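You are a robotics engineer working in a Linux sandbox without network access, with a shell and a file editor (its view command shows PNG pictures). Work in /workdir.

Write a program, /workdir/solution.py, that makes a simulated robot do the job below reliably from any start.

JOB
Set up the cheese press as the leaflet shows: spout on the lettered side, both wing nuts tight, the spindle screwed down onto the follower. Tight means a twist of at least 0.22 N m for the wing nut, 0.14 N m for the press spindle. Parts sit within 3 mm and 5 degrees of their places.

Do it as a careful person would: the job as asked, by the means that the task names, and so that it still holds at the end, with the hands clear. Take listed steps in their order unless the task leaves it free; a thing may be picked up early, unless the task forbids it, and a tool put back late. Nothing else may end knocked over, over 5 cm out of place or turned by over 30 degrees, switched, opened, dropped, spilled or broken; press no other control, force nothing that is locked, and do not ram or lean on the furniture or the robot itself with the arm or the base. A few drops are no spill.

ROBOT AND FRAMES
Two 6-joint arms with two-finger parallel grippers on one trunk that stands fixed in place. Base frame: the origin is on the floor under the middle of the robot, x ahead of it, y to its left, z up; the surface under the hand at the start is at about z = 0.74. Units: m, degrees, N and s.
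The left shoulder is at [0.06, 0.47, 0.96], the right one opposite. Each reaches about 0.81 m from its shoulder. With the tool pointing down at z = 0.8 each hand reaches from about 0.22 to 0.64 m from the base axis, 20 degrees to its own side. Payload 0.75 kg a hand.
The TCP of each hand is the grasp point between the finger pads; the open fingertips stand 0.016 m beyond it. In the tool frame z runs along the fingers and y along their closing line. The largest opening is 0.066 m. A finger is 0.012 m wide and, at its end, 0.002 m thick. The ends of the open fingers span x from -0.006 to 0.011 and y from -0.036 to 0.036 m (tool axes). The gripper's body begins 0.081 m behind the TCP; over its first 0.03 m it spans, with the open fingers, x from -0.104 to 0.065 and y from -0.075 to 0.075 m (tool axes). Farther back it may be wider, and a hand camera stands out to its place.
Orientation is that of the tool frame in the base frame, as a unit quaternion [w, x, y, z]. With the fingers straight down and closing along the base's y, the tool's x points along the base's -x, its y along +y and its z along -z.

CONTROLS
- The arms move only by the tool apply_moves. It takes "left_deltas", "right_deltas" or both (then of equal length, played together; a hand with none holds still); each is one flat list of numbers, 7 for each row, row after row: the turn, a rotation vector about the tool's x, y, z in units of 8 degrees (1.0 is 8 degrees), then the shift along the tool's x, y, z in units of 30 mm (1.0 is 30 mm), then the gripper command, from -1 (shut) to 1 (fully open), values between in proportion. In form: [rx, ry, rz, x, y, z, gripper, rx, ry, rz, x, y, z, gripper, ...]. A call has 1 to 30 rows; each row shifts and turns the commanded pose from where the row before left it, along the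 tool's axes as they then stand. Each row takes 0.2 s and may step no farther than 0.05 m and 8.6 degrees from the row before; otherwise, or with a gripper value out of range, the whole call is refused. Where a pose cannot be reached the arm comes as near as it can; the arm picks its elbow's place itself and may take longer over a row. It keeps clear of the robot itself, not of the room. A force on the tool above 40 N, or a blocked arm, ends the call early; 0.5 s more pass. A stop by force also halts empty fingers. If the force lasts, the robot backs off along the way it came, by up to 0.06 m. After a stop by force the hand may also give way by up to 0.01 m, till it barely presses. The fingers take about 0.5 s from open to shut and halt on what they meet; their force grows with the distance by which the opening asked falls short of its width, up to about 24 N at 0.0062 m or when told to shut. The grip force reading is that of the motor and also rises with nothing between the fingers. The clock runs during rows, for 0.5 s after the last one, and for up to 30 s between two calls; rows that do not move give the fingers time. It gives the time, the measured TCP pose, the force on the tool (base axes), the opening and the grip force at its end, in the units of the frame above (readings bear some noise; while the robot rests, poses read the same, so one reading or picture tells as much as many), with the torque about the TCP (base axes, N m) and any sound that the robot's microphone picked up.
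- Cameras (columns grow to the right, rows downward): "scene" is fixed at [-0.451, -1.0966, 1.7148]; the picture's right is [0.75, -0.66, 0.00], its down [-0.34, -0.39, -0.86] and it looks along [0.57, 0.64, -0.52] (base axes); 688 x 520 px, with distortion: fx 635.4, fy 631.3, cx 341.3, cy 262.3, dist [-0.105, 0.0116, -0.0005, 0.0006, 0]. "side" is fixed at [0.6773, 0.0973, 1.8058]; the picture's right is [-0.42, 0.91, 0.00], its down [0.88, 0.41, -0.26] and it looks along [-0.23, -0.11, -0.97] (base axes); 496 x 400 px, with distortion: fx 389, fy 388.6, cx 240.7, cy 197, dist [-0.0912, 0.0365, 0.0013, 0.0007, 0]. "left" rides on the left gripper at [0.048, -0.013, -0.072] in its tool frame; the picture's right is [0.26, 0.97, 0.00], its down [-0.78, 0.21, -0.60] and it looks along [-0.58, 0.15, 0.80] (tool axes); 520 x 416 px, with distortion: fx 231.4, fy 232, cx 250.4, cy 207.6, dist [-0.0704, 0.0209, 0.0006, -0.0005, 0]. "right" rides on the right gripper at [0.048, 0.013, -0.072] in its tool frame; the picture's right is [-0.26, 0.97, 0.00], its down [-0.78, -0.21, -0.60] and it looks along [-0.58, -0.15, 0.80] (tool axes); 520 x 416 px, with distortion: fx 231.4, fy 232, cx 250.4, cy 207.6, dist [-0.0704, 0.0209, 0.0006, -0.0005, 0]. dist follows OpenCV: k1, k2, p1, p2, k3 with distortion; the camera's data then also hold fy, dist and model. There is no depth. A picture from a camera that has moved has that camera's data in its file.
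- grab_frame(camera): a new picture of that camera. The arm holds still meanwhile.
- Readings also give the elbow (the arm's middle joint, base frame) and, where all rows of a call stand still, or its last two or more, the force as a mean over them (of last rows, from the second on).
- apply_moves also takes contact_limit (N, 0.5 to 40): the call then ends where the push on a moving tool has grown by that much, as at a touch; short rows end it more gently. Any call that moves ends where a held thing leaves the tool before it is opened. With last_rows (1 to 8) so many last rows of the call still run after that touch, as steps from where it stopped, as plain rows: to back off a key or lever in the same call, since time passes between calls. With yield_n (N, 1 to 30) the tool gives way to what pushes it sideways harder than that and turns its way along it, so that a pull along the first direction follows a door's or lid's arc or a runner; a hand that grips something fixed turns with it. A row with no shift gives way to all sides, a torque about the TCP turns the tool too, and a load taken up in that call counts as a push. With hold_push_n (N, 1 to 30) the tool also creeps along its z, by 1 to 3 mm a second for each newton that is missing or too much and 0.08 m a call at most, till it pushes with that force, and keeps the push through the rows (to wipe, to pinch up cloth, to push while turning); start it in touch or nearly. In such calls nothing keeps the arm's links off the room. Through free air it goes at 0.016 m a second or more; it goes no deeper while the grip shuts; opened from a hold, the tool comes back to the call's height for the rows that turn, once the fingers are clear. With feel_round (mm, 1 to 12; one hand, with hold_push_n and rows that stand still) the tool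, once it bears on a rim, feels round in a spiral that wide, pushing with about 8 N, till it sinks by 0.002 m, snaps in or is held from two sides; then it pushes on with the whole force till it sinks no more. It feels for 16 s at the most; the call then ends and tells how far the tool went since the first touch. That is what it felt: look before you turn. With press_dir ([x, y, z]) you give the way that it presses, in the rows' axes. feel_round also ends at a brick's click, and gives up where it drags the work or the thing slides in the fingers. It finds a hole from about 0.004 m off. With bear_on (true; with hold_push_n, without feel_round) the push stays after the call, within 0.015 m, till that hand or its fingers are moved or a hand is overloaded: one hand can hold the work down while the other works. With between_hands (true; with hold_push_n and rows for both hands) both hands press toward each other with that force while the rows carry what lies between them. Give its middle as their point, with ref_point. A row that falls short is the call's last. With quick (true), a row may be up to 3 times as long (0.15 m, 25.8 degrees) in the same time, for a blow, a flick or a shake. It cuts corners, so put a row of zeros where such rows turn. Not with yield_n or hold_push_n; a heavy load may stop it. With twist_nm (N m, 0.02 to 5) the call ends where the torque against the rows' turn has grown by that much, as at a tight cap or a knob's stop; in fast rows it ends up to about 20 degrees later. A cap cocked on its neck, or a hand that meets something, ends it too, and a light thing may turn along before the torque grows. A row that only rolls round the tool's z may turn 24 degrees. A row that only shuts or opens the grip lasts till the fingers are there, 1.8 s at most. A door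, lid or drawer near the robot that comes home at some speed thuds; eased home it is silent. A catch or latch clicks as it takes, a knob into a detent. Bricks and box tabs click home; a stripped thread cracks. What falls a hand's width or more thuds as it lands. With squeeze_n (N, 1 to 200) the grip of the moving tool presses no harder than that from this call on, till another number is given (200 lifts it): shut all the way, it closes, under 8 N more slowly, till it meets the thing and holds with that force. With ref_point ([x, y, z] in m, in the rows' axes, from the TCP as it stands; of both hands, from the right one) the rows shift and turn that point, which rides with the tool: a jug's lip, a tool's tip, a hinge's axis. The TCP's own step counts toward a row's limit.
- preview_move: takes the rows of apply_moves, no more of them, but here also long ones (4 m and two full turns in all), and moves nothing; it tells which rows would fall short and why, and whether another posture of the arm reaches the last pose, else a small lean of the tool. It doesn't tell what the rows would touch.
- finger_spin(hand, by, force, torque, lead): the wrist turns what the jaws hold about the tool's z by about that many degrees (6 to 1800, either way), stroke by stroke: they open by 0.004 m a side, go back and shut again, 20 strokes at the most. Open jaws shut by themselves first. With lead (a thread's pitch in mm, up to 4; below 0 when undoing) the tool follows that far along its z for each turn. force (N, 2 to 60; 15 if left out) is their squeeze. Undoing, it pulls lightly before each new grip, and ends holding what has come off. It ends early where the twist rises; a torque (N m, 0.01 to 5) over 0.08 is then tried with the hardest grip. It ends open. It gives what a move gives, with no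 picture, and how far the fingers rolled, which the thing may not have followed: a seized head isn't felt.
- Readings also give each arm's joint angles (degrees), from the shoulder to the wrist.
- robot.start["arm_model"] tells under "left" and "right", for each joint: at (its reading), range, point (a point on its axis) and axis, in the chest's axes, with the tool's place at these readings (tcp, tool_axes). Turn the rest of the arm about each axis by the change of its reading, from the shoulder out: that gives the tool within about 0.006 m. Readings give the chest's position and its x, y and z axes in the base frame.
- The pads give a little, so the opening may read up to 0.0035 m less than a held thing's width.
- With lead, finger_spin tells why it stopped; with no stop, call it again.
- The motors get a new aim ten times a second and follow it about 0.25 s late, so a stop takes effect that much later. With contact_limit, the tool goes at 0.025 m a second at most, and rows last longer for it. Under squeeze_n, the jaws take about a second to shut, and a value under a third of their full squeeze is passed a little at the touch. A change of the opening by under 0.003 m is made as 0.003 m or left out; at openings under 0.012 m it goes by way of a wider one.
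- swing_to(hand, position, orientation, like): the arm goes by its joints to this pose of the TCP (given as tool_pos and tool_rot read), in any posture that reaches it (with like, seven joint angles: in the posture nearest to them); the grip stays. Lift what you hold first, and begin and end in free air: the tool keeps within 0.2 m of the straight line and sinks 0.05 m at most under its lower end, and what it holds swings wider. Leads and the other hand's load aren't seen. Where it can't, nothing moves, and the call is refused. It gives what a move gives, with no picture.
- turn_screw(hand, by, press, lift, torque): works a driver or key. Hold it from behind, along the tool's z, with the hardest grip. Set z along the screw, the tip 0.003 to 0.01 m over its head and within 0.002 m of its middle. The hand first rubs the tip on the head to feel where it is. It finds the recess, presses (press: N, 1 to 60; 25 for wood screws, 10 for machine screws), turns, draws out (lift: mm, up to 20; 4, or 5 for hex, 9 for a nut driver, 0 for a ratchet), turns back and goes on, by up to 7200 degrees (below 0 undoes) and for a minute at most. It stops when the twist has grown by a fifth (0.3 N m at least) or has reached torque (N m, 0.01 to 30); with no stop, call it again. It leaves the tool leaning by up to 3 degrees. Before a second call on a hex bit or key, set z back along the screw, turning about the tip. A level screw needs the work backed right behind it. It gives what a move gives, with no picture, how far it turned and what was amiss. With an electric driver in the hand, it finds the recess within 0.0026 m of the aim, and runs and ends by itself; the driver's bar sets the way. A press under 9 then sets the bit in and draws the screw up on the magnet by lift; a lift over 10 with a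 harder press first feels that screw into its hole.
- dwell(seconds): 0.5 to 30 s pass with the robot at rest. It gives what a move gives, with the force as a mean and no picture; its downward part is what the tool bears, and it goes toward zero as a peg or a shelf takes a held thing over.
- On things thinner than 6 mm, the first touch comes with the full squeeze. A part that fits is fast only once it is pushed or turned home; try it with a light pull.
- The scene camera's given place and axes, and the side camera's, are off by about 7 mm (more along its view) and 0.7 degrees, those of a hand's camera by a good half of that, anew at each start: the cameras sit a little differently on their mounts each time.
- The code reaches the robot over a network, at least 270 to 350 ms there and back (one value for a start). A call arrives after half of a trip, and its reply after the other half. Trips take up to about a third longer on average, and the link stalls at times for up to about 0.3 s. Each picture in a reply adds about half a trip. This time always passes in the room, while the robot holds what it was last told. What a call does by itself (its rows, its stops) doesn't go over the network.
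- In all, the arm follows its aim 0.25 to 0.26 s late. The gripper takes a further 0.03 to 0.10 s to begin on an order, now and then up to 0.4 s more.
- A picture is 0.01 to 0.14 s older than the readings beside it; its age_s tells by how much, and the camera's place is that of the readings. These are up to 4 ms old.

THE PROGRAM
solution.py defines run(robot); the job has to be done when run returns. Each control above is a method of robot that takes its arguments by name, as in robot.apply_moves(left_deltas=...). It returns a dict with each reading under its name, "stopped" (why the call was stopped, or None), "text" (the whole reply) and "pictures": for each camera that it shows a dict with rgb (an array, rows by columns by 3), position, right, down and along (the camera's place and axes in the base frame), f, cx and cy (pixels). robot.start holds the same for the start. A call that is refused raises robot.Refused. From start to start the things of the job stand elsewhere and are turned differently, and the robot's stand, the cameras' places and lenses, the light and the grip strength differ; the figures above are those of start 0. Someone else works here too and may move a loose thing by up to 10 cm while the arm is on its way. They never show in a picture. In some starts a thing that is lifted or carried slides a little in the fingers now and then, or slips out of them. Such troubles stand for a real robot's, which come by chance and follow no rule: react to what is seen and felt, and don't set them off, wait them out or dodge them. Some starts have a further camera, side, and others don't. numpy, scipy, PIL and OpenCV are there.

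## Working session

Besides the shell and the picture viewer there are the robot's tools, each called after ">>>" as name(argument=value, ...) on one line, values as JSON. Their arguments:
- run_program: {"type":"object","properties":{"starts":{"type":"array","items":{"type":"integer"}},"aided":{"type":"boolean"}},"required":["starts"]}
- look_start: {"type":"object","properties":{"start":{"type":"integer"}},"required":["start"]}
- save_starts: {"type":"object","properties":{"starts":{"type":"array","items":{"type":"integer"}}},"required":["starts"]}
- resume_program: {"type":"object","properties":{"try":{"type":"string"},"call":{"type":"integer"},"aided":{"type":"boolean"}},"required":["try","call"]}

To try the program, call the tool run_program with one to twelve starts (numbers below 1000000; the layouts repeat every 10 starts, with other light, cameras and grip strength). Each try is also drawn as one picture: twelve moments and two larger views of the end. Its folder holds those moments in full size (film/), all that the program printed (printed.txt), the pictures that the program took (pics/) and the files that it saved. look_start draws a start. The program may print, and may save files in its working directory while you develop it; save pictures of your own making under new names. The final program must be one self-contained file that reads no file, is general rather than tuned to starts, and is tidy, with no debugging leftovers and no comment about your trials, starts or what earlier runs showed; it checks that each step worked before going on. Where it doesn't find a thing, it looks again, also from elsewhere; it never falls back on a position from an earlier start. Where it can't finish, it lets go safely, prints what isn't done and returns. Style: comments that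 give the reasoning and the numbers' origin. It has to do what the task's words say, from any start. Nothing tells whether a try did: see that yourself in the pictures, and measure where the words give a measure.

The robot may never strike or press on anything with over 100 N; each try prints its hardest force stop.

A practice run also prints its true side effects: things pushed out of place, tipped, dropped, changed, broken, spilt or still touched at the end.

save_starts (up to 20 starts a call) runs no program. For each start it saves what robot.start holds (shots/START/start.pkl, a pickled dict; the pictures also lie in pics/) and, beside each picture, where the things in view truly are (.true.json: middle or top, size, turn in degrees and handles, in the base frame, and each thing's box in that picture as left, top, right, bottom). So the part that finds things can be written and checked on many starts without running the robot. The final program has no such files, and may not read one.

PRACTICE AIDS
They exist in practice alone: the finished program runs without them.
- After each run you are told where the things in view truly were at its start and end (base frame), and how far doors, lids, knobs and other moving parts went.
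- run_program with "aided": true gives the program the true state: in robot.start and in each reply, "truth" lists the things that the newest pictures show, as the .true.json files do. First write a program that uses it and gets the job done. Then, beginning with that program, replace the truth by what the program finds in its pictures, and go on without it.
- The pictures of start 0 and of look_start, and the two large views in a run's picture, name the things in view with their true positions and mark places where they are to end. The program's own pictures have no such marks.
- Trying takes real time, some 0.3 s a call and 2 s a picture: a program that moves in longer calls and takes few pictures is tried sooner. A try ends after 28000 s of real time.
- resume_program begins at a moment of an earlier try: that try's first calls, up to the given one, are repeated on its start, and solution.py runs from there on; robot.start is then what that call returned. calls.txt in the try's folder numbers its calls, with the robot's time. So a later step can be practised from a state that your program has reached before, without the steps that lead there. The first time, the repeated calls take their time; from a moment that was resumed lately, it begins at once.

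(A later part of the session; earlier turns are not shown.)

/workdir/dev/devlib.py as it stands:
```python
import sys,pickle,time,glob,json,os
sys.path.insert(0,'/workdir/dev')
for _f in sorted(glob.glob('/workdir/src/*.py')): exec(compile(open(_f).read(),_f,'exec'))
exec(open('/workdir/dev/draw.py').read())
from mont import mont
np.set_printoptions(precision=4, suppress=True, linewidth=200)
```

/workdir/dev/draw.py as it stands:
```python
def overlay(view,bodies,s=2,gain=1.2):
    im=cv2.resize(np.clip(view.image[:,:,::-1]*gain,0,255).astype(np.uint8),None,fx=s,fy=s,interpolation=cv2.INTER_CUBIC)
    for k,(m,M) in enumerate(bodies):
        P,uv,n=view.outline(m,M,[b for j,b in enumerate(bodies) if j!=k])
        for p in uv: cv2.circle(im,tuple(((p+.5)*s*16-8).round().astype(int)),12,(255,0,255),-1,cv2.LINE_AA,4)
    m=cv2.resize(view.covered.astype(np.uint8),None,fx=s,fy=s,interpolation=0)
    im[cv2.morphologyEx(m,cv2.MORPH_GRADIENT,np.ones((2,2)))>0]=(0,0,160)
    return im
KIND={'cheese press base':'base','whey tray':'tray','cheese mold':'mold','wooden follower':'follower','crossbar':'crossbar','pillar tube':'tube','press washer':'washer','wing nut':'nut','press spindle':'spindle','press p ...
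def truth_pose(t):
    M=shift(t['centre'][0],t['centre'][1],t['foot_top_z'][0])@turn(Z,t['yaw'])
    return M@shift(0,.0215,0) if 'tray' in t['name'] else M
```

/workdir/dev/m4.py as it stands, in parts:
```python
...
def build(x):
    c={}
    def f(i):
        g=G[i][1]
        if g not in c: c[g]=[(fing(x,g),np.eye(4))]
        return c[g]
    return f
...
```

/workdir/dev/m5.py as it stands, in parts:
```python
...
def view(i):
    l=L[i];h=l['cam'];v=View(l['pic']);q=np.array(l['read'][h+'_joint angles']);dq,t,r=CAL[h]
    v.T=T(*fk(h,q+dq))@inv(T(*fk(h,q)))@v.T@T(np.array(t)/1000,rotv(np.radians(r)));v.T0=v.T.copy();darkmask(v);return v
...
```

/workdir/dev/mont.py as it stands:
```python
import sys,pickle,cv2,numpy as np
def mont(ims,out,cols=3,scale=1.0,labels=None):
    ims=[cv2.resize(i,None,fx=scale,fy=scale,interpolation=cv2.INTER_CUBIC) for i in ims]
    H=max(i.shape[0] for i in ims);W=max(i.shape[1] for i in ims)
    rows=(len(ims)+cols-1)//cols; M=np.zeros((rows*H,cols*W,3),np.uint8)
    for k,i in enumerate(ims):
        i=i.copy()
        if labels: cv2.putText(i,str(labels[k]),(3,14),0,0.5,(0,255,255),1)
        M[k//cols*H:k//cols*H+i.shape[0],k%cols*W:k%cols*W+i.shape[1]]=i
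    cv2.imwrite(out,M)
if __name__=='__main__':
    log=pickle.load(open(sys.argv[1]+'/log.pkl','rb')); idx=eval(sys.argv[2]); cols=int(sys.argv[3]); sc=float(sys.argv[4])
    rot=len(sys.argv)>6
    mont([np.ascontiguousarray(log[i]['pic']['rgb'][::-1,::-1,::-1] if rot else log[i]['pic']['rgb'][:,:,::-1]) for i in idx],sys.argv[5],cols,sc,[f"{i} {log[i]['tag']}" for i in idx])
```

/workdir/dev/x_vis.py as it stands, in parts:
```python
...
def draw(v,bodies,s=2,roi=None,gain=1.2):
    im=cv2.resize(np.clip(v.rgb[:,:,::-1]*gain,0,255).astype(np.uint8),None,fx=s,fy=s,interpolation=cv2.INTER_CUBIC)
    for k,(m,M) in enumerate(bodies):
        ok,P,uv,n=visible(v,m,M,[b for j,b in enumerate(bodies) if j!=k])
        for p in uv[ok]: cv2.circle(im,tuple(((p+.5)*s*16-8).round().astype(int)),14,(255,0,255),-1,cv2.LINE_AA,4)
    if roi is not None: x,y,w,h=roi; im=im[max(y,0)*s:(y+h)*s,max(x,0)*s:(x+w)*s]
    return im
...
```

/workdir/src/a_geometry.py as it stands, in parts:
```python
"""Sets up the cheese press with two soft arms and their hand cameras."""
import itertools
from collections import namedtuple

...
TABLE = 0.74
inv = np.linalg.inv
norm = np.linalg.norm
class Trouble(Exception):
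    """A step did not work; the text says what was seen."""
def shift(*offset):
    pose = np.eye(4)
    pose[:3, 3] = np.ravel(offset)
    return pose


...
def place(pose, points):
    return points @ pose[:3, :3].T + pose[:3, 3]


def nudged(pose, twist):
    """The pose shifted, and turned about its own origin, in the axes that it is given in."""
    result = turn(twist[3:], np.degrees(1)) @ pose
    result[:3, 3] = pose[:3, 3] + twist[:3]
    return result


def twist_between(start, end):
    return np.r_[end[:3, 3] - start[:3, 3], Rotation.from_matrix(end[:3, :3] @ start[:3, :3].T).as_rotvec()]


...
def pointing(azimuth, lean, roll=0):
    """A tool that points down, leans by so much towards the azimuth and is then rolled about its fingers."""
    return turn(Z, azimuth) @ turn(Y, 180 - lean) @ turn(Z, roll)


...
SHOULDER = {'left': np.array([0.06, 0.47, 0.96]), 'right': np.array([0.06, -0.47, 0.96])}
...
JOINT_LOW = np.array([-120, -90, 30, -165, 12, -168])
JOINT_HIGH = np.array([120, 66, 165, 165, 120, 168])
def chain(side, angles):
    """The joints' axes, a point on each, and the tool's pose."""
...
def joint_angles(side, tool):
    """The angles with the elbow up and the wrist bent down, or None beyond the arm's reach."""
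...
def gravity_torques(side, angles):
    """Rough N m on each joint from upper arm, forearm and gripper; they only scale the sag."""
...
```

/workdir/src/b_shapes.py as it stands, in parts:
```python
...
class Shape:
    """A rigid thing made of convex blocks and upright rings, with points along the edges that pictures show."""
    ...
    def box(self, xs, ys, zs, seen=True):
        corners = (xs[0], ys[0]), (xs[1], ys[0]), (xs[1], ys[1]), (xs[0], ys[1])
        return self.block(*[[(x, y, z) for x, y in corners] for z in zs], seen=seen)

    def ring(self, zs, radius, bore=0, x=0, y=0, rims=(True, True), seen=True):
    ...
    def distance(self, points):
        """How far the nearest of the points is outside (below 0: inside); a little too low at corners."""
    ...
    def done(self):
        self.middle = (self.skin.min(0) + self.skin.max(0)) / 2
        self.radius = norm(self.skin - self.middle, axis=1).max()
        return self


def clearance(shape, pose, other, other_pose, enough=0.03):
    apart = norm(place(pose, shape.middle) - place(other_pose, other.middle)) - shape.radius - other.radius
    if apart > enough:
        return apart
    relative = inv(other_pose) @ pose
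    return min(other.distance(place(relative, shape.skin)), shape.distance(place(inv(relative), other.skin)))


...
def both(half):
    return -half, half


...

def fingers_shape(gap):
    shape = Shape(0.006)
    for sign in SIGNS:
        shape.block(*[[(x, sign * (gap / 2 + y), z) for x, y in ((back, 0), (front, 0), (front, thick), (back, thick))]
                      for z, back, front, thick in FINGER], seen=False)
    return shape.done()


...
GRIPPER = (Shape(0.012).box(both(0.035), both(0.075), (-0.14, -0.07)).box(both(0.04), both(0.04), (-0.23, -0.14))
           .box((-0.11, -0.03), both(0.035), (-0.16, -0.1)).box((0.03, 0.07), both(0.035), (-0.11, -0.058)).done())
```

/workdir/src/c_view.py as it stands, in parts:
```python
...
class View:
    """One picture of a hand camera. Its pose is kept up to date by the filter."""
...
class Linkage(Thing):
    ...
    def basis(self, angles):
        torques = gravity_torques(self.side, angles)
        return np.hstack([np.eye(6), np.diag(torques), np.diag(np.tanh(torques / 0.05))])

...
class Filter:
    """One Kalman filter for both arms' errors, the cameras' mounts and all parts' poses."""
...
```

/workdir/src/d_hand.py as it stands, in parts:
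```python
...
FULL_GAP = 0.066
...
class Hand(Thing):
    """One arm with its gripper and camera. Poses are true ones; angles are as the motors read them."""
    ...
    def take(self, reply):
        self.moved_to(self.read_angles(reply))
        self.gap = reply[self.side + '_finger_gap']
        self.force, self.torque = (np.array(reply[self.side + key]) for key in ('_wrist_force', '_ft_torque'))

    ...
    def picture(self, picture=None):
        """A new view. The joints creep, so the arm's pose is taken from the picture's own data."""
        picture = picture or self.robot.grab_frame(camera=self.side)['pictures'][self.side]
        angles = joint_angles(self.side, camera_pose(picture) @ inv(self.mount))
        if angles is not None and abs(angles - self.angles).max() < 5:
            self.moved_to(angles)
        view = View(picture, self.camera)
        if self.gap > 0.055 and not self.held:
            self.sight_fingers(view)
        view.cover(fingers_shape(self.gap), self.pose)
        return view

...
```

```bash
cd /workdir/src
cat >> d_hand.py <<'E'
E
python3 - <<'E'
s=open('/workdir/src/d_hand.py').read().rstrip('\n')+'\n'
s+='''
    def aim(self, pose):
        """The motor angles that bring the tool truly to the pose, or None."""
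        angles = joint_angles(self.side, pose @ inv(self.local))
        if angles is None or (angles < JOINT_LOW).any() or (angles > JOINT_HIGH).any():
            return None
        return angles - self.parent.basis(angles) @ self.parent.errors

    def friction(self, angles):
        """A joint rests within a band round its command: the band's middle and half width, in degrees."""
        torques = gravity_torques(self.side, angles)
        return (np.array([0, 0.55, 0.33, 0, 0, 0]) + np.array([0, 0.07, 0, 2, 0.5, 0]) * torques,
                np.array([0.15, 0.35, 0.55, 0.35, 0.33, 0.33]) + np.array([0, 0.07, 0, 0, 0, 0]) * abs(torques))

    def send(self, commands, **options):
        """Commands these motor angles one after the other. Returns why the robot stopped early, or None."""
        rows, last = [], chain(self.side, self.command)[2]
        for command in commands:
            pose = chain(self.side, command)[2]
            step = twist_between(np.eye(4), inv(last) @ pose)
            rows.append([*np.degrees(step[3:]) / 8, *step[:3] / 0.03, 2 * self.opening / FULL_GAP - 1])
            last = pose
        for first in range(0, len(rows), 30):
            deltas = np.clip(rows[first:first + 30], -9, [9] * 6 + [1]).ravel().tolist()
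            self.reply = self.robot.apply_moves(**{self.side + '_deltas': deltas}, **options)
            self.take(self.reply)
            if self.reply['stopped']:
                self.command = self.angles - self.friction(self.angles)[0]
                return self.reply['stopped']
        self.command = commands[-1]
        return None

    def follow(self, path, touching=False, **options):
        """Moves through these motor angles, leading each joint by the friction that it has to overcome."""
        middle, half = self.friction(self.angles)
        trail, last, commands = self.angles - self.command - middle, self.angles, []
        start = self.angles
        for angles in path:
            middle, half = self.friction(angles)
            way = np.sign(angles - last)
            # A short step is led by less than the band, so as not to overshoot where the band is narrower.
            edge = -way * half * np.clip(0.75 + abs(angles - start) / 4, 0, 1)
            due = np.clip(abs(angles - last) / 0.06 - 0.3, 0, 1) * ((edge - trail) * way < 0)
            trail = trail + due * (edge - trail)
            commands.append(angles - middle - trail)
            last = angles
        stopped = self.send(subdivided([self.command] + commands, self.side), **options)
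        if not stopped and not touching:
            # Only changes of the command matter, so loads and model errors are dropped from the reckoning here.
            middle, half = self.friction(self.angles)
            trail = np.where(abs(self.angles - start) > 2, trail, self.angles - self.command - middle)
            self.command = self.angles - middle - np.clip(trail, -half, half)
        return stopped

    def line(self, goal, step=0.012):
        """Motor angles along the straight way to the pose."""
        start = self.pose
        twist = twist_between(start, goal)
        count = int(max(norm(twist[:3]) / step, np.degrees(norm(twist[3:])) / 4)) + 1
        path = [self.aim(nudged(start, twist * k / count)) for k in range(1, count + 1)]
        if path[-1] is None:
            raise Trouble(f'the {self.side} hand does not reach {goal[:3, 3].round(3)}')
        return [angles for angles in path if angles is not None]

    def move(self, goal, step=0.012, **options):
        return self.follow(self.line(goal, step), **options)

    def settle(self, goal, within=0.001, point=np.zeros(3), tries=6):
        """Corrects until that point of the tool is so near its goal; the joints stick and slip by about 1 mm."""
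        for _ in range(tries):
            error = twist_between(self.pose @ shift(point), goal @ shift(point))
            if norm(error[:3]) < within and np.degrees(norm(error[3:])) < max(0.8, 500 * within):
                return True
            if self.move(goal):
                break
        return False

    def grip(self, opening, squeeze=200):
        self.opening = min(opening, FULL_GAP)
        return self.send([self.command], squeeze_n=squeeze)


def subdivided(path, side):
    """The path after its first point, with points put in so that no row exceeds 35 mm or 7.5 degrees."""
    result = []
    for start, end in zip(path, path[1:]):
        twist = twist_between(chain(side, start)[2], chain(side, end)[2])
        count = int(max(norm(twist[:3]) / 0.035, np.degrees(norm(twist[3:])) / 7.5, abs(end - start).max() / 12)) + 1
        result += list(np.linspace(start, end, count + 1)[1:])
    return result


'''
open('/workdir/src/d_hand.py','w').write(s)
E
cat > /tmp/p.py <<'E'
import json,numpy as np
for i in range(20):
    T={}
    for f in ['scene','right','left','side']:
        try:
            for t in json.load(open(f'/workdir/shots/{i}/pics/000_{f}.true.json'))['things']: T[(t['name'],tuple(t['centre']))]=t
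        except FileNotFoundError: pass
    s=f'{i:2d} '
    for t in T.values():
        if 'leaflet' in t['name']: s+=f"leaf {t['centre'][:2]} {t['yaw']:.0f} | "
    for t in T.values():
        if 'nut' in t['name'] or 'spindle' in t['name']: s+=f"{t['name'][-3:]} {t['centre']} d={np.hypot(t['centre'][0]-.06,t['centre'][1]+.47):.2f} t{t['tilt']} | "
    print(s)
E
python3 /tmp/p.py; cd /workdir/dev;  python3 mont.py ../runs/003_start0 "range(len(log))" 6 0.5 ../v/a.png
```

```text
 0 leaf [0.82, -0.087] -91 | nut [0.663, -0.318, 0.749] d=0.62 t90 | nut [0.4, -0.378, 0.749] d=0.35 t90 | dle [0.639, -0.195, 0.772] d=0.64 t90 | 
 1 nut [0.605, -0.435, 0.759] d=0.55 t90 | nut [0.403, -0.24, 0.749] d=0.41 t90 | dle [0.4, -0.396, 0.762] d=0.35 t90 | 
 2 nut [0.367, -0.292, 0.749] d=0.35 t90 | nut [0.544, -0.472, 0.749] d=0.48 t90 | dle [0.684, -0.16, 0.762] d=0.70 t90 | 
 3 nut [0.456, -0.191, 0.749] d=0.48 t90 | nut [0.663, -0.248, 0.749] d=0.64 t90 | dle [0.609, -0.426, 0.754] d=0.55 t74 | 
 4 nut [0.388, -0.262, 0.749] d=0.39 t90 | nut [0.609, -0.448, 0.749] d=0.55 t90 | dle [0.673, -0.207, 0.762] d=0.67 t90 | 
 5 nut [0.409, -0.154, 0.749] d=0.47 t90 | nut [0.645, -0.203, 0.749] d=0.64 t90 | dle [0.455, -0.351, 0.772] d=0.41 t90 | 
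 6 nut [0.356, -0.416, 0.749] d=0.30 t90 | nut [0.621, -0.389, 0.749] d=0.57 t90 | dle [0.316, -0.319, 0.754] d=0.30 t74 | 
 7 nut [0.599, -0.394, 0.749] d=0.54 t90 | nut [0.404, -0.328, 0.749] d=0.37 t90 | dle [0.502, -0.388, 0.762] d=0.45 t90 | 
 8 nut [0.488, -0.465, 0.749] d=0.43 t90 | nut [0.48, -0.399, 0.759] d=0.43 t90 | dle [0.653, -0.303, 0.762] d=0.62 t90 | 
 9 nut [0.488, -0.451, 0.749] d=0.43 t90 | nut [0.574, -0.416, 0.748] d=0.52 t126 | dle [0.694, -0.274, 0.754] d=0.66 t74 | 
10 nut [0.663, -0.318, 0.749] d=0.62 t90 | nut [0.4, -0.378, 0.749] d=0.35 t90 | dle [0.639, -0.195, 0.772] d=0.64 t90 | 
11 nut [0.605, -0.435, 0.759] d=0.55 t90 | nut [0.403, -0.24, 0.749] d=0.41 t90 | dle [0.4, -0.396, 0.762] d=0.35 t90 | 
12 nut [0.367, -0.292, 0.749] d=0.35 t90 | nut [0.544, -0.472, 0.749] d=0.48 t90 | dle [0.684, -0.16, 0.762] d=0.70 t90 | 
13 nut [0.456, -0.191, 0.749] d=0.48 t90 | nut [0.663, -0.248, 0.749] d=0.64 t90 | dle [0.609, -0.427, 0.754] d=0.55 t74 | 
14 nut [0.388, -0.262, 0.749] d=0.39 t90 | nut [0.609, -0.448, 0.749] d=0.55 t90 | dle [0.673, -0.207, 0.762] d=0.67 t90 | 
15 nut [0.409, -0.154, 0.749] d=0.47 t90 | nut [0.645, -0.203, 0.749] d=0.64 t90 | dle [0.455, -0.352, 0.772] d=0.41 t90 | 
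16 nut [0.356, -0.416, 0.749] d=0.30 t90 | nut [0.621, -0.389, 0.749] d=0.57 t90 | dle [0.316, -0.319, 0.754] d=0.30 t74 | 
17 nut [0.599, -0.394, 0.749] d=0.54 t90 | nut [0.404, -0.328, 0.749] d=0.37 t90 | dle [0.502, -0.388, 0.762] d=0.45 t90 | 
18 nut [0.488, -0.465, 0.749] d=0.43 t90 | nut [0.48, -0.399, 0.759] d=0.43 t90 | dle [0.653, -0.303, 0.762] d=0.62 t90 | 
19 nut [0.488, -0.451, 0.749] d=0.43 t90 | nut [0.574, -0.416, 0.748] d=0.52 t126 | dle [0.694, -0.274, 0.754] d=0.66 t74 | 
```

View /workdir/v/a.png

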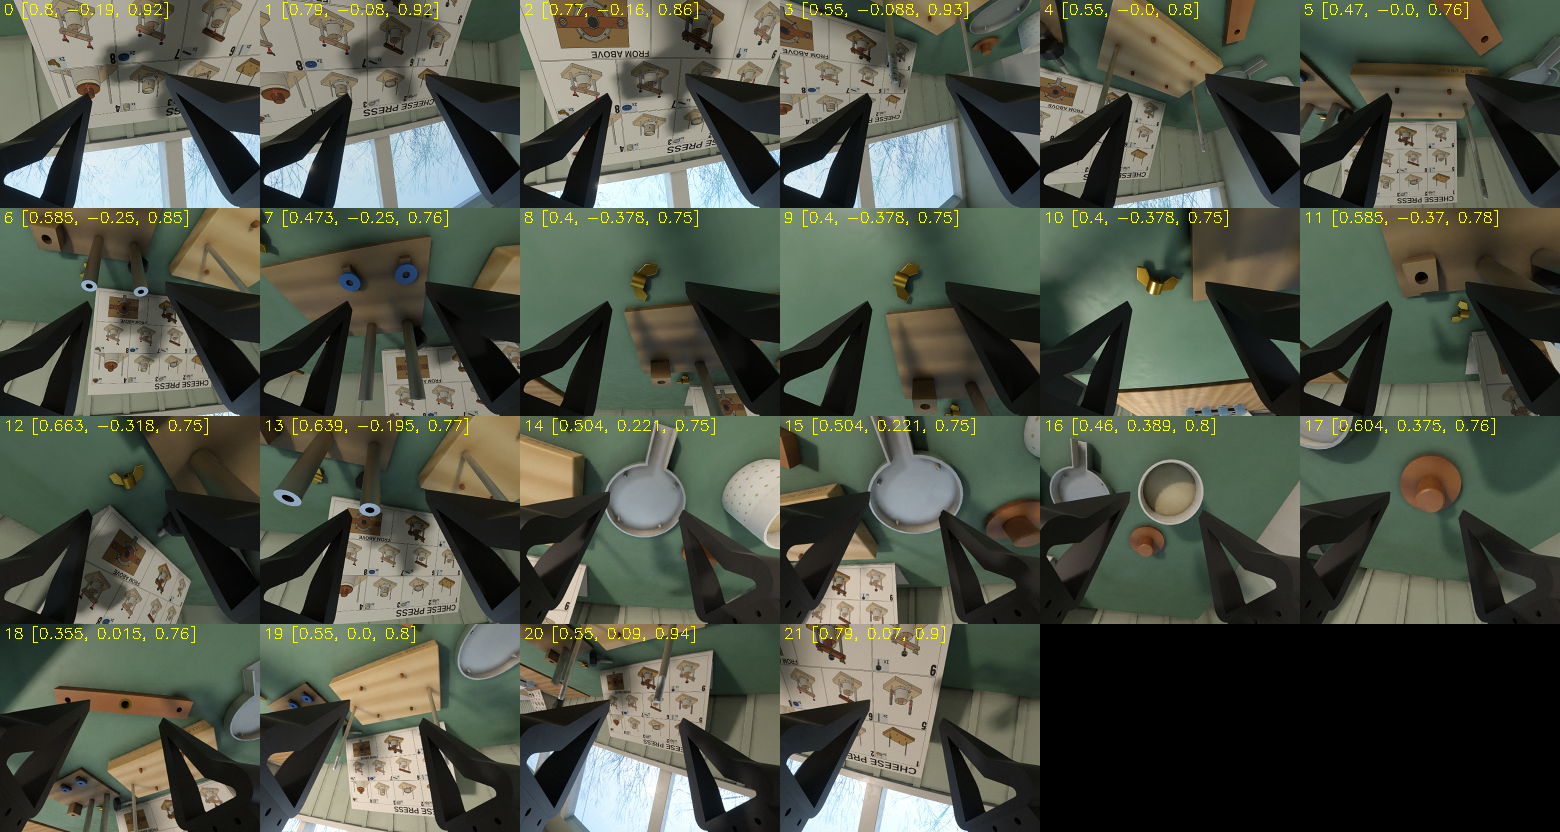

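```bash
cd /workdir/src
python3 - <<'E'
s=open('a_geometry.py').read()
s=s.replace("import itertools\n","import functools\nimport itertools\n")
open('a_geometry.py','w').write(s)
s=open('b_shapes.py').read()
s=s.replace("def fingers_shape(gap):\n    shape = Shape(0.006)","@functools.lru_cache(100)\ndef fingers_shape(gap):\n    shape = Shape(0.006)")
s=s.rstrip('\n')+'''

# What belongs to the robot's place: its platform, the arms' feet, and the wall behind the table.
ROOM = (Shape(1).box((-0.4, 0.185), both(0.6), (0.5, 0.81)).box((0.92, 1.2), both(1), (0.5, 2))
        .ring((0.8, 1.02), 0.09, 0, *SHOULDER['left'][:2]).ring((0.8, 1.02), 0.09, 0, *SHOULDER['right'][:2]).done())


'''
open('b_shapes.py','w').write(s)
s=open('d_hand.py').read()
s=s.replace("        view = View(picture, self.camera)\n","        view = View(picture, self.camera)\n        view.hand, view.angles = self, self.angles\n")
s=s.replace("fingers_shape(self.gap), self.pose)","fingers_shape(round(self.gap, 3)), self.pose)")
open('d_hand.py','w').write(s)
E
cat > f_scene.py <<'E'
# ---------------------------------------------------------------- planning

def rest_angles(side):
    """Drawn in and high, beside the work."""
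    return joint_angles(side, shift(SHOULDER[side] + [0.24, 0, 0.1]) @ pointing(0, 0))


class Planner:
    """Knows what stands where, and finds free poses and ways for the hands."""

    def __init__(self, robot):
        self.robot, self.belief, self.things = robot, Filter(), []
        self.hands = self.left, self.right = [Hand(robot, self.belief, side) for side in ('left', 'right')]
        self.chance = np.random.default_rng(0)

    def obstacles(self, hand, ignore=()):
        other = self.right if hand is self.left else self.left
        return ([(thing.shape, thing.pose) for thing in self.things if thing is not hand.held and thing not in ignore]
                + [(ROOM, np.eye(4)), (GRIPPER, other.pose), (fingers_shape(round(other.gap, 3)), other.pose)])

    def room_at(self, hand, angles, obstacles, gap=None, load=None, table=True):
        """The least clearance of gripper, forearm, fingers and load (a shape and its pose in the tool frame).

        The gripper's size is known less well than the fingers' is, so 8 mm are taken off its clearance."""
        _, pivots, tool = chain(hand.side, angles + hand.parent.terms @ hand.parent.errors)
        parts = [(GRIPPER, tool, 0.008), (fingers_shape(round(hand.gap if gap is None else gap, 3)), tool, 0)]
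        if load:
            parts.append((load[0], tool @ load[1], 0))
        forearm = np.linspace(pivots[2], pivots[3], 12)
        least = min(place(pose, shape.skin)[:, 2].min() - TABLE for shape, pose, _ in parts[:3 if table else 1])
        for other, other_pose in obstacles:
            least = min(least, other.distance(place(inv(other_pose), forearm)) - 0.045,
                        *[clearance(shape, pose, other, other_pose) - doubt for shape, pose, doubt in parts])
        return least

    def way_to(self, hand, goal):
        """A free way in joint space: straight if it can be, else by one or two points that lie higher."""
        obstacles, start = self.obstacles(hand), hand.angles
        load = hand.held and (hand.held.shape, hand.held.local)
        room = functools.partial(self.room_at, hand, obstacles=obstacles, load=load)
        ends = [(chain(hand.side, angles)[2][:3, 3], room(angles)) for angles in (start, goal)]

        def free(angles):
            # 2 cm cover what the arm cuts off its corners; near the ends there is only what the ends have.
            here = chain(hand.side, angles)[2][:3, 3]
            return room(angles) > min(0.02, *[0.7 * least - 0.002 + 0.1 * norm(here - point) for point, least in ends])

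        def raised(angles, height):
            tool = shift(0, 0, height) @ chain(hand.side, angles)[2]
            for inwards in np.arange(0, 0.3, 0.02):
                result = hand.aim(shift(inwards * (SHOULDER[hand.side] - tool[:3, 3]) * [1, 1, 0]) @ tool)
                if result is not None:
                    return result
            return angles

        plain = [[], *[[raised((start + goal) / 2, h)] for h in (0.05, 0.12)],
                 *[[raised(start, a), raised(goal, b)] for a, b in itertools.product((0.04, 0.1, 0.2), repeat=2)]]
        chancy = ([np.clip(raised(end, self.chance.uniform(0, 0.25)) + self.chance.normal(0, [12, 10, 12, 10, 10, 20]),
                           JOINT_LOW, JOINT_HIGH) for end in (start, goal)] for _ in range(150))
        for stops in itertools.chain(plain, chancy):
            path = subdivided([start, *stops, goal], hand.side)
            if all(map(free, stops + path[2::3] + path[1::3] + path[::3])):
                return path
        return None

    def travel(self, hand, goal):
        """Goes to a pose, or to motor angles, round whatever stands between."""
        angles = hand.aim(goal) if goal.ndim == 2 else goal
        path = None if angles is None else self.way_to(hand, angles)
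        if path is None:
            raise Trouble(f'no free way for the {hand.side} hand')
        # Shorter first and last steps, so that neither the arm nor its load is jerked.
        path = [(2 * hand.angles + path[0]) / 3, *path[:-1], (2 * path[-1] + [hand.angles, *path][-2]) / 3, path[-1]]
        stopped = hand.follow(path)
        if stopped:
            raise Trouble(f'the {hand.side} hand was stopped on its way: {stopped}')


E
cat > /workdir/dev/tail.py <<'E'

# ===== dev hooks =====
import pickle,time,traceback,os,base64,zlib
np.set_printoptions(precision=4, suppress=True, linewidth=200)
LOG=[];TXT=open('dev.txt','w');T0=time.time()
def say(*a):
    print(f'[{len(LOG)}]',*a,file=TXT,flush=True)
class Logged:
    def __init__(s,robot): s.r=robot; s.start=robot.start; s.Refused=robot.Refused; s.truth={}; s.t=0
    def __getattr__(s,name):
        f=getattr(s.r,name)
        def call(**k):
            r=f(**k); LOG.append((name,k,{a:b for a,b in r.items() if a!='pictures'})); s.t=r.get('t',s.t); s.last=r
            if r.get('stopped'): say('STOPPED',name,r['stopped'])
            return r
        return call
def dev_end():
    pickle.dump(LOG,open('log.pkl','wb')); say('end',round(time.time()-T0),'s real', round(time.process_time()),'cpu')
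E
cat > /workdir/dev/e1.py <<'E'
def run(robot):
    robot=Logged(robot);P=Planner(robot);LAG=[]
    try:
        for hand in P.hands: hand.follow(subdivided([hand.angles,rest_angles(hand.side)],hand.side))
        for hand,s in((P.right,-1),(P.left,1)):
            for x,y,z,az,lean,roll in SURVEY:
                goal=shift(x,s*y,z)@pointing(s*az,lean,s*roll); q=hand.aim(goal)
                if q is None: say('no aim',x,y); continue
                c0=hand.command.copy();P.travel(hand,goal); say(hand.side,(twist_between(goal,hand.pose)[:3]*1000).round(1),(hand.angles-q).round(2))
                if len(LAG)<4:
                    for k in range(5): hand.move(goal); say('   ',(twist_between(goal,hand.pose)[:3]*1000).round(1),(hand.angles-q).round(2))
                LAG.append(1); hand.picture()
            P.travel(hand,rest_angles(hand.side))
    except Exception: say(traceback.format_exc())
    dev_end()
SURVEY=[(.27,.36,1.04,0,0,0),(.28,.1,1.04,0,0,0),(.43,.06,1.04,-20,15,20),(.46,.3,1.02,0,10,0),(.55,.48,1.0,-80,20,0),(.64,.3,1.02,-20,20,50),(.38,.42,1.0,-60,25,0)]
E
cat > /workdir/dev/build.sh <<'E'
#!/bin/sh
# usage: build.sh [experiment file]  -> dev solution.py
cd /workdir; cat src/*.py dev/draw.py dev/tail.py "$@" > solution.py; python3 -m py_compile solution.py
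E
chmod +x /workdir/dev/build.sh; /workdir/dev/build.sh dev/e1.py; cd /workdir/dev; python3 - <<'E'
from devlib import *
exec(open('e1.py').read())
for x,y,z,az,lean,roll in SURVEY: print(joint_angles('right',shift(x,-y,z)@pointing(-az,lean,-roll)))
print(rest_angles('left'))
E
```

```text
[ 27.646  -23.0553 116.8463  -0.      86.209   27.646 ]
[59.2645 13.9348 75.4964 -0.     90.5688 59.2645]
[50.6721 32.4847 47.5221 -7.5971 87.0414 10.2024]
[24.9546  8.6689 87.236  -4.3488 75.0536 25.7443]
[ -9.1792  25.8447  67.2472  20.0301  86.8141 -90.2873]
[ 15.8697  41.1436  37.0826   1.4261  81.8241 -54.0849]
[ -4.7513 -12.9957 119.419   25.0365  64.5862 -73.8442]
[  0.     -22.6198 112.6771   0.      89.9427   0.    ]
```

>>> run_program(starts=[0,1,2,3,4,5,6,7,8,9], aided=true)

```text
start 0: the program ran to its end; ended at 86 s after 52 calls; force stops 0; side effects: none; picture: runs/007_start0/film.png
truly, at the start (base frame, m): cheese press base middle [0.55, 0.002, 0.843], turned -94.0 degrees; whey tray middle [0.504, 0.221, 0.75], turned -88.0 degrees; cheese mold middle [0.46, 0.389, 0.782], turned 69.0 degrees; wooden follower middle [0.604, 0.375, 0.762], turned -88.0 degrees; crossbar middle [0.355, 0.015, 0.75], turned 49.0 degrees; pillar tube middle [0.585, -0.22, 0.812], turned -90.0 degrees; press washer middle [0.473, -0.22, 0.762], turned -90.0 degrees; pillar tube middle [0.585, -0.29, 0.812], turned -90.0 degrees; press washer middle [0.473, -0.29, 0.762], turned -90.0 degrees; wing nut middle [0.663, -0.318, 0.749], turned -20.0 degrees; wing nut middle [0.4, -0.378, 0.749], turned 153.0 degrees; press spindle middle [0.639, -0.195, 0.772], turned -64.0 degrees; press parts board middle [0.53, -0.3, 0.762], turned -90.0 degrees;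 cheese press leaflet middle [0.82, -0.087, 0.873], turned -91.0 degrees
truly, at the end (base frame, m): cheese press base middle [0.55, 0.002, 0.843], turned -94.0 degrees; whey tray middle [0.504, 0.221, 0.75], turned -88.0 degrees; cheese mold middle [0.46, 0.389, 0.782], turned 69.0 degrees; wooden follower middle [0.604, 0.375, 0.762], turned -88.0 degrees; crossbar middle [0.355, 0.015, 0.75], turned 49.0 degrees; pillar tube middle [0.585, -0.22, 0.812], turned -90.0 degrees; press washer middle [0.473, -0.22, 0.762], turned -90.0 degrees; pillar tube middle [0.585, -0.29, 0.812], turned -90.0 degrees; press washer middle [0.473, -0.29, 0.762], turned -90.0 degrees; wing nut middle [0.663, -0.318, 0.749], turned -20.0 degrees; wing nut middle [0.4, -0.378, 0.749], turned 153.0 degrees; press spindle middle [0.639, -0.195, 0.772], turned -64.0 degrees; press parts board middle [0.53, -0.3, 0.762], turned -90.0 degrees

start 1: the program ran to its end; ended at 87 s after 52 calls; force stops 0; side effects: none; picture: runs/007_start1/film.png
truly, at the start (base frame, m): cheese press base middle [0.53, -0.023, 0.843], turned 154.0 degrees; whey tray middle [0.571, 0.201, 0.75], turned -88.0 degrees; cheese mold middle [0.315, 0.216, 0.782], turned 128.0 degrees; wooden follower middle [0.619, 0.355, 0.762], turned 91.0 degrees; crossbar middle [0.3, -0.079, 0.75], turned 102.0 degrees; pillar tube middle [0.601, -0.25, 0.812], turned -94.0 degrees; press washer middle [0.49, -0.242, 0.762], turned -94.0 degrees; pillar tube middle [0.597, -0.319, 0.812], turned -94.0 degrees; press washer middle [0.485, -0.312, 0.762], turned -94.0 degrees; wing nut middle [0.605, -0.435, 0.759], turned -11.0 degrees; wing nut middle [0.403, -0.24, 0.749], turned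 -108.0 degrees; press spindle middle [0.4, -0.396, 0.762], turned -94.0 degrees; press parts board middle [0.541, -0.326, 0.762], turned -94.0 degrees
truly, at the end (base frame, m): cheese press base middle [0.53, -0.023, 0.843], turned 154.0 degrees; whey tray middle [0.571, 0.201, 0.75], turned -88.0 degrees; cheese mold middle [0.315, 0.216, 0.782], turned 128.0 degrees; wooden follower middle [0.619, 0.355, 0.762], turned 91.0 degrees; crossbar middle [0.3, -0.079, 0.75], turned 102.0 degrees; pillar tube middle [0.601, -0.25, 0.812], turned -94.0 degrees; press washer middle [0.49, -0.242, 0.762], turned -94.0 degrees; pillar tube middle [0.597, -0.319, 0.812], turned -94.0 degrees; press washer middle [0.485, -0.312, 0.762], turned -94.0 degrees; wing nut middle [0.605, -0.435, 0.759], turned -11.0 degrees; wing nut middle [0.403, -0.24, 0.749], turned -108.0 degrees; press spindle middle [0.4, -0.396, 0.762], turned -94.0 degrees; press parts board middle [0.541, -0.326, 0.762], turned -94.0 degrees

start 2: the program ran to its end; ended at 88 s after 52 calls; force stops 0; side effects: none; picture: runs/007_start2/film.png
truly, at the start (base frame, m): cheese press base middle [0.539, -0.033, 0.843], turned -90.0 degrees; whey tray middle [0.357, 0.192, 0.75], turned -101.0 degrees; cheese mold middle [0.44, 0.388, 0.782], turned -68.0 degrees; wooden follower middle [0.671, 0.31, 0.762], turned 50.0 degrees; crossbar middle [0.37, -0.021, 0.75], turned -86.0 degrees; pillar tube middle [0.568, -0.215, 0.812], turned -93.0 degrees; press washer middle [0.456, -0.209, 0.762], turned -93.0 degrees; pillar tube middle [0.564, -0.285, 0.812], turned -93.0 degrees; press washer middle [0.452, -0.279, 0.762], turned -93.0 degrees; wing nut middle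 [0.367, -0.292, 0.749], turned 97.0 degrees; wing nut middle [0.544, -0.472, 0.749], turned -160.0 degrees; press spindle middle [0.684, -0.16, 0.762], turned -162.0 degrees; press parts board middle [0.508, -0.292, 0.762], turned -93.0 degrees
truly, at the end (base frame, m): cheese press base middle [0.539, -0.033, 0.843], turned -90.0 degrees; whey tray middle [0.357, 0.192, 0.75], turned -101.0 degrees; cheese mold middle [0.44, 0.388, 0.782], turned -68.0 degrees; wooden follower middle [0.671, 0.31, 0.762], turned 50.0 degrees; crossbar middle [0.37, -0.021, 0.75], turned -86.0 degrees; pillar tube middle [0.568, -0.215, 0.812], turned -93.0 degrees; press washer middle [0.456, -0.209, 0.762], turned -93.0 degrees; pillar tube middle [0.564, -0.285, 0.812], turned -93.0 degrees; press washer middle [0.452, -0.279, 0.762], turned -93.0 degrees; wing nut middle [0.367, -0.292, 0.749], turned 97.0 degrees; wing nut middle [0.544, -0.472, 0.749], turned -160.0 degrees; press spindle middle [0.684, -0.16, 0.762], turned -162.0 degrees; press parts board middle [0.508, -0.292, 0.762], turned -93.0 degrees

start 3: the program ran to its end; ended at 88 s after 52 calls; force stops 0; side effects: none; picture: runs/007_start3/film.png
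truly, at the start (base frame, m): cheese press base middle [0.537, -0.013, 0.843], turned -91.0 degrees; whey tray middle [0.379, 0.225, 0.75], turned -178.0 degrees; cheese mold middle [0.481, 0.414, 0.782], turned -151.0 degrees; wooden follower middle [0.711, 0.35, 0.762], turned 80.0 degrees; crossbar middle [0.308, -0.192, 0.75], turned 124.0 degrees; pillar tube middle [0.585, -0.231, 0.812], turned -89.0 degrees; press washer middle [0.473, -0.234, 0.762], turned -89.0 degrees; pillar tube middle [0.587, -0.301, 0.812], turned -89.0 degrees; press washer middle [0.475, -0.304, 0.762], turned -89.0 degrees; wing nut middle [0.456, -0.191, 0.749], turned -19.0 degrees; wing nut middle [0.663, -0.248, 0.749], turned 0.0 degrees; press spindle middle [0.609, -0.426, 0.754], turned -115.0 degrees
truly, at the end (base frame, m): cheese press base middle [0.537, -0.013, 0.843], turned -91.0 degrees; whey tray middle [0.379, 0.225, 0.75], turned -178.0 degrees; cheese mold middle [0.481, 0.414, 0.782], turned -151.0 degrees; wooden follower middle [0.711, 0.35, 0.762], turned 80.0 degrees; crossbar middle [0.308, -0.192, 0.75], turned 124.0 degrees; pillar tube middle [0.585, -0.231, 0.812], turned -89.0 degrees; press washer middle [0.473, -0.234, 0.762], turned -89.0 degrees; pillar tube middle [0.587, -0.301, 0.812], turned -89.0 degrees; press washer middle [0.475, -0.304, 0.762], turned -89.0 degrees; wing nut middle [0.456, -0.191, 0.749], turned -19.0 degrees; wing nut middle [0.663, -0.248, 0.749], turned 0.0 degrees; press spindle middle [0.609, -0.426, 0.754], turned -115.0 degrees; press parts board middle [0.532, -0.313, 0.762], turned -89.0 degrees

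start 4: the program ran to its end; ended at 90 s after 52 calls; force stops 0; side effects: none; picture: runs/007_start4/film.png
truly, at the start (base frame, m): cheese press base middle [0.558, -0.011, 0.843], turned 79.0 degrees; whey tray middle [0.572, 0.209, 0.75], turned 90.0 degrees; cheese mold middle [0.396, 0.352, 0.782], turned -52.0 degrees; wooden follower middle [0.676, 0.401, 0.762], turned 146.0 degrees; crossbar middle [0.315, 0.024, 0.75], turned 124.0 degrees; pillar tube middle [0.585, -0.22, 0.812], turned -90.0 degrees; press washer middle [0.473, -0.22, 0.762], turned -90.0 degrees; pillar tube middle [0.585, -0.29, 0.812], turned -90.0 degrees; press washer middle [0.473, -0.29, 0.762], turned -90.0 degrees; wing nut middle [0.388, -0.262, 0.749], turned 80.0 degrees; wing nut middle [0.609, -0.448, 0.749], turned 102.0 degrees; press spindle middle [0.673, -0.207, 0.762], turned 64.0 degrees; press parts board middle [0.53, -0.3, 0.762], turned -90.0 degrees
truly, at the end (base frame, m): cheese press base middle [0.558, -0.011, 0.843], turned 79.0 degrees; whey tray middle [0.572, 0.209, 0.75], turned 90.0 degrees; cheese mold middle [0.396, 0.352, 0.782], turned -52.0 degrees; wooden follower middle [0.676, 0.401, 0.762], turned 146.0 degrees; crossbar middle [0.315, 0.024, 0.75], turned 124.0 degrees; pillar tube middle [0.585, -0.22, 0.812], turned -90.0 degrees; press washer middle [0.473, -0.22, 0.762], turned -90.0 degrees; pillar tube middle [0.585, -0.29, 0.812], turned -90.0 degrees; press washer middle [0.473, -0.29, 0.762], turned -90.0 degrees; wing nut middle [0.388, -0.262, 0.749], turned 80.0 degrees; wing nut middle [0.609, -0.448, 0.749], turned 102.0 degrees; press spindle middle [0.673, -0.207, 0.762], turned 64.0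 degrees; press parts board middle [0.53, -0.3, 0.762], turned -90.0 degrees

start 5: the program ran to its end; ended at 87 s after 52 calls; force stops 0; side effects: none; picture: runs/007_start5/film.png
truly, at the start (base frame, m): cheese press base middle [0.571, 0.032, 0.843], turned -179.0 degrees; whey tray middle [0.389, 0.268, 0.75], turned -28.0 degrees; cheese mold middle [0.466, 0.469, 0.782], turned -2.0 degrees; wooden follower middle [0.614, 0.251, 0.762], turned 161.0 degrees; crossbar middle [0.372, 0.027, 0.75], turned -104.0 degrees; pillar tube middle [0.558, -0.228, 0.812], turned -101.0 degrees; press washer middle [0.448, -0.207, 0.762], turned -101.0 degrees; pillar tube middle [0.545, -0.297, 0.812], turned -101.0 degrees; press washer middle [0.435, -0.276, 0.762], turned -101.0 degrees; wing nut middle [0.409, -0.154, 0.749], turned -141.0 degrees; wing nut middle [0.645, -0.203, 0.749], turned 94.0 degrees; press spindle middle [0.455, -0.351, 0.772], turned 107.0 degrees; press parts board middle [0.489, -0.296, 0.762], turned -101.0 degrees
truly, at the end (base frame, m): cheese press base middle [0.571, 0.032, 0.843], turned -179.0 degrees; whey tray middle [0.389, 0.268, 0.75], turned -28.0 degrees; cheese mold middle [0.466, 0.469, 0.782], turned -2.0 degrees; wooden follower middle [0.614, 0.251, 0.762], turned 161.0 degrees; crossbar middle [0.372, 0.027, 0.75], turned -104.0 degrees; pillar tube middle [0.558, -0.228, 0.812], turned -101.0 degrees; press washer middle [0.448, -0.207, 0.762], turned -101.0 degrees; pillar tube middle [0.545, -0.297, 0.812], turned -101.0 degrees; press washer middle [0.435, -0.276, 0.762], turned -101.0 degrees; wing nut middle [0.409, -0.154, 0.749], turned -141.0 degrees; wing nut middle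 [0.645, -0.203, 0.749], turned 94.0 degrees; press spindle middle [0.455, -0.351, 0.772], turned 107.0 degrees; press parts board middle [0.489, -0.296, 0.762], turned -101.0 degrees

start 6: the program ran to its end; ended at 84 s after 52 calls; force stops 0; side effects: none; picture: runs/007_start6/film.png
truly, at the start (base frame, m): cheese press base middle [0.547, 0.009, 0.843], turned -90.0 degrees; whey tray middle [0.5, 0.284, 0.75], turned -93.0 degrees; cheese mold middle [0.458, 0.433, 0.782], turned 146.0 degrees; wooden follower middle [0.743, 0.368, 0.762], turned -85.0 degrees; crossbar middle [0.379, 0.051, 0.75], turned -106.0 degrees; pillar tube middle [0.524, -0.21, 0.812], turned -94.0 degrees; press washer middle [0.412, -0.203, 0.762], turned -94.0 degrees; pillar tube middle [0.52, -0.279, 0.812], turned -94.0 degrees; press washer middle [0.408, -0.272, 0.762], turned -94.0 degrees; wing nut middle [0.356, -0.416, 0.749], turned 89.0 degrees; wing nut middle [0.621, -0.389, 0.749], turned 61.0 degrees; press spindle middle [0.316, -0.319, 0.754], turned 147.0 degrees; press parts board middle [0.464, -0.286, 0.762], turned -94.0 degrees
truly, at the end (base frame, m): cheese press base middle [0.547, 0.009, 0.843], turned -90.0 degrees; whey tray middle [0.5, 0.284, 0.75], turned -93.0 degrees; cheese mold middle [0.458, 0.433, 0.782], turned 146.0 degrees; wooden follower middle [0.743, 0.368, 0.762], turned -85.0 degrees; crossbar middle [0.379, 0.051, 0.75], turned -106.0 degrees; pillar tube middle [0.524, -0.21, 0.812], turned -94.0 degrees; press washer middle [0.412, -0.203, 0.762], turned -94.0 degrees; pillar tube middle [0.52, -0.279, 0.812], turned -94.0 degrees; press washer middle [0.408, -0.272, 0.762], turned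 -94.0 degrees; wing nut middle [0.356, -0.416, 0.749], turned 89.0 degrees; wing nut middle [0.621, -0.389, 0.749], turned 61.0 degrees; press spindle middle [0.316, -0.319, 0.754], turned 147.0 degrees; press parts board middle [0.464, -0.286, 0.762], turned -94.0 degrees

start 7: the program ran to its end; ended at 88 s after 52 calls; force stops 0; side effects: none; picture: runs/007_start7/film.png
truly, at the start (base frame, m): cheese press base middle [0.538, 0.017, 0.843], turned -84.0 degrees; whey tray middle [0.442, 0.289, 0.75], turned -100.0 degrees; cheese mold middle [0.449, 0.437, 0.782], turned 172.0 degrees; wooden follower middle [0.614, 0.288, 0.762], turned -39.0 degrees; crossbar middle [0.306, -0.015, 0.75], turned 138.0 degrees; pillar tube middle [0.585, -0.17, 0.812], turned -90.0 degrees; press washer middle [0.473, -0.17, 0.762], turned -90.0 degrees; pillar tube middle [0.585, -0.24, 0.812], turned -90.0 degrees; press washer middle [0.473, -0.24, 0.762], turned -90.0 degrees; wing nut middle [0.599, -0.394, 0.749], turned 134.0 degrees; wing nut middle [0.404, -0.328, 0.749], turned 95.0 degrees; press spindle middle [0.502, -0.388, 0.762], turned 106.0 degrees; press parts board middle [0.53, -0.25, 0.762], turned -90.0 degrees
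truly, at the end (base frame, m): cheese press base middle [0.538, 0.017, 0.843], turned -84.0 degrees; whey tray middle [0.442, 0.289, 0.75], turned -100.0 degrees; cheese mold middle [0.449, 0.437, 0.782], turned 172.0 degrees; wooden follower middle [0.614, 0.288, 0.762], turned -39.0 degrees; crossbar middle [0.306, -0.015, 0.75], turned 138.0 degrees; pillar tube middle [0.585, -0.17, 0.812], turned -90.0 degrees; press washer middle [0.473, -0.17, 0.762], turned -90.0 degrees; pillar tube middle [0.585, -0.24, 0.812], turned -90.0 degrees; press washer middle [0.473, -0.24, 0.762], turned -90.0 degrees; wing nut middle [0.599, -0.394, 0.749], turned 134.0 degrees; wing nut middle [0.404, -0.328, 0.749], turned 95.0 degrees; press spindle middle [0.502, -0.388, 0.762], turned 106.0 degrees

start 8: the program ran to its end; ended at 87 s after 52 calls; force stops 0; side effects: none; picture: runs/007_start8/film.png
truly, at the start (base frame, m): cheese press base middle [0.538, -0.023, 0.843], turned -133.0 degrees; whey tray middle [0.285, 0.144, 0.75], turned 84.0 degrees; cheese mold middle [0.385, 0.406, 0.782], turned -129.0 degrees; wooden follower middle [0.587, 0.329, 0.762], turned -27.0 degrees; crossbar middle [0.347, -0.095, 0.75], turned 88.0 degrees; pillar tube middle [0.598, -0.216, 0.812], turned -89.0 degrees; press washer middle [0.486, -0.218, 0.762], turned -89.0 degrees; pillar tube middle [0.599, -0.286, 0.812], turned -89.0 degrees; press washer middle [0.487, -0.288, 0.762], turned -89.0 degrees; wing nut middle [0.488, -0.465, 0.749], turned -62.0 degrees; wing nut middle [0.48, -0.399, 0.759], turned -164.0 degrees; press spindle middle [0.653, -0.303, 0.762], turned 142.0 degrees; press parts board middle [0.545, -0.297, 0.762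], turned -89.0 degrees
truly, at the end (base frame, m): cheese press base middle [0.538, -0.023, 0.843], turned -133.0 degrees; whey tray middle [0.285, 0.144, 0.75], turned 84.0 degrees; cheese mold middle [0.385, 0.406, 0.782], turned -129.0 degrees; wooden follower middle [0.587, 0.329, 0.762], turned -27.0 degrees; crossbar middle [0.347, -0.095, 0.75], turned 88.0 degrees; pillar tube middle [0.598, -0.216, 0.812], turned -89.0 degrees; press washer middle [0.486, -0.218, 0.762], turned -89.0 degrees; pillar tube middle [0.599, -0.286, 0.812], turned -89.0 degrees; press washer middle [0.487, -0.288, 0.762], turned -89.0 degrees; wing nut middle [0.488, -0.465, 0.749], turned -62.0 degrees; wing nut middle [0.48, -0.399, 0.759], turned -164.0 degrees; press spindle middle [0.653, -0.303, 0.762], turned 142.0 degrees; press parts board middle [0.545, -0.297, 0.762], turned -89.0 degrees

start 9: the program ran to its end; ended at 90 s after 52 calls; force stops 0; side effects: none; picture: runs/007_start9/film.png
truly, at the start (base frame, m): cheese press base middle [0.563, -0.025, 0.843], turned -99.0 degrees; whey tray middle [0.442, 0.201, 0.75], turned -95.0 degrees; cheese mold middle [0.466, 0.391, 0.782], turned -44.0 degrees; wooden follower middle [0.603, 0.363, 0.762], turned 76.0 degrees; crossbar middle [0.328, -0.036, 0.75], turned -73.0 degrees; pillar tube middle [0.603, -0.209, 0.812], turned -88.0 degrees; press washer middle [0.491, -0.213, 0.762], turned -88.0 degrees; pillar tube middle [0.605, -0.279, 0.812], turned -88.0 degrees; press washer middle [0.494, -0.283, 0.762], turned -88.0 degrees; wing nut middle [0.488, -0.451, 0.749], turned 88.0 degrees; wing nut middle [0.574, -0.416, 0.748], turned 30.0 degrees; press spindle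 middle [0.694, -0.274, 0.754], turned 0.0 degrees; press parts board middle [0.551, -0.291, 0.762], turned -88.0 degrees
truly, at the end (base frame, m): cheese press base middle [0.563, -0.025, 0.843], turned -99.0 degrees; whey tray middle [0.442, 0.201, 0.75], turned -95.0 degrees; cheese mold middle [0.466, 0.391, 0.782], turned -44.0 degrees; wooden follower middle [0.603, 0.363, 0.762], turned 76.0 degrees; crossbar middle [0.328, -0.036, 0.75], turned -73.0 degrees; pillar tube middle [0.603, -0.209, 0.812], turned -88.0 degrees; press washer middle [0.491, -0.213, 0.762], turned -88.0 degrees; pillar tube middle [0.605, -0.279, 0.812], turned -88.0 degrees; press washer middle [0.494, -0.283, 0.762], turned -88.0 degrees; wing nut middle [0.488, -0.451, 0.749], turned 88.0 degrees; wing nut middle [0.574, -0.416, 0.748], turned 30.0 degrees; press spindle middle [0.694, -0.274, 0.754], turned 0.0 degrees; press parts board middle [0.551, -0.291, 0.762], turned -88.0 degrees
```

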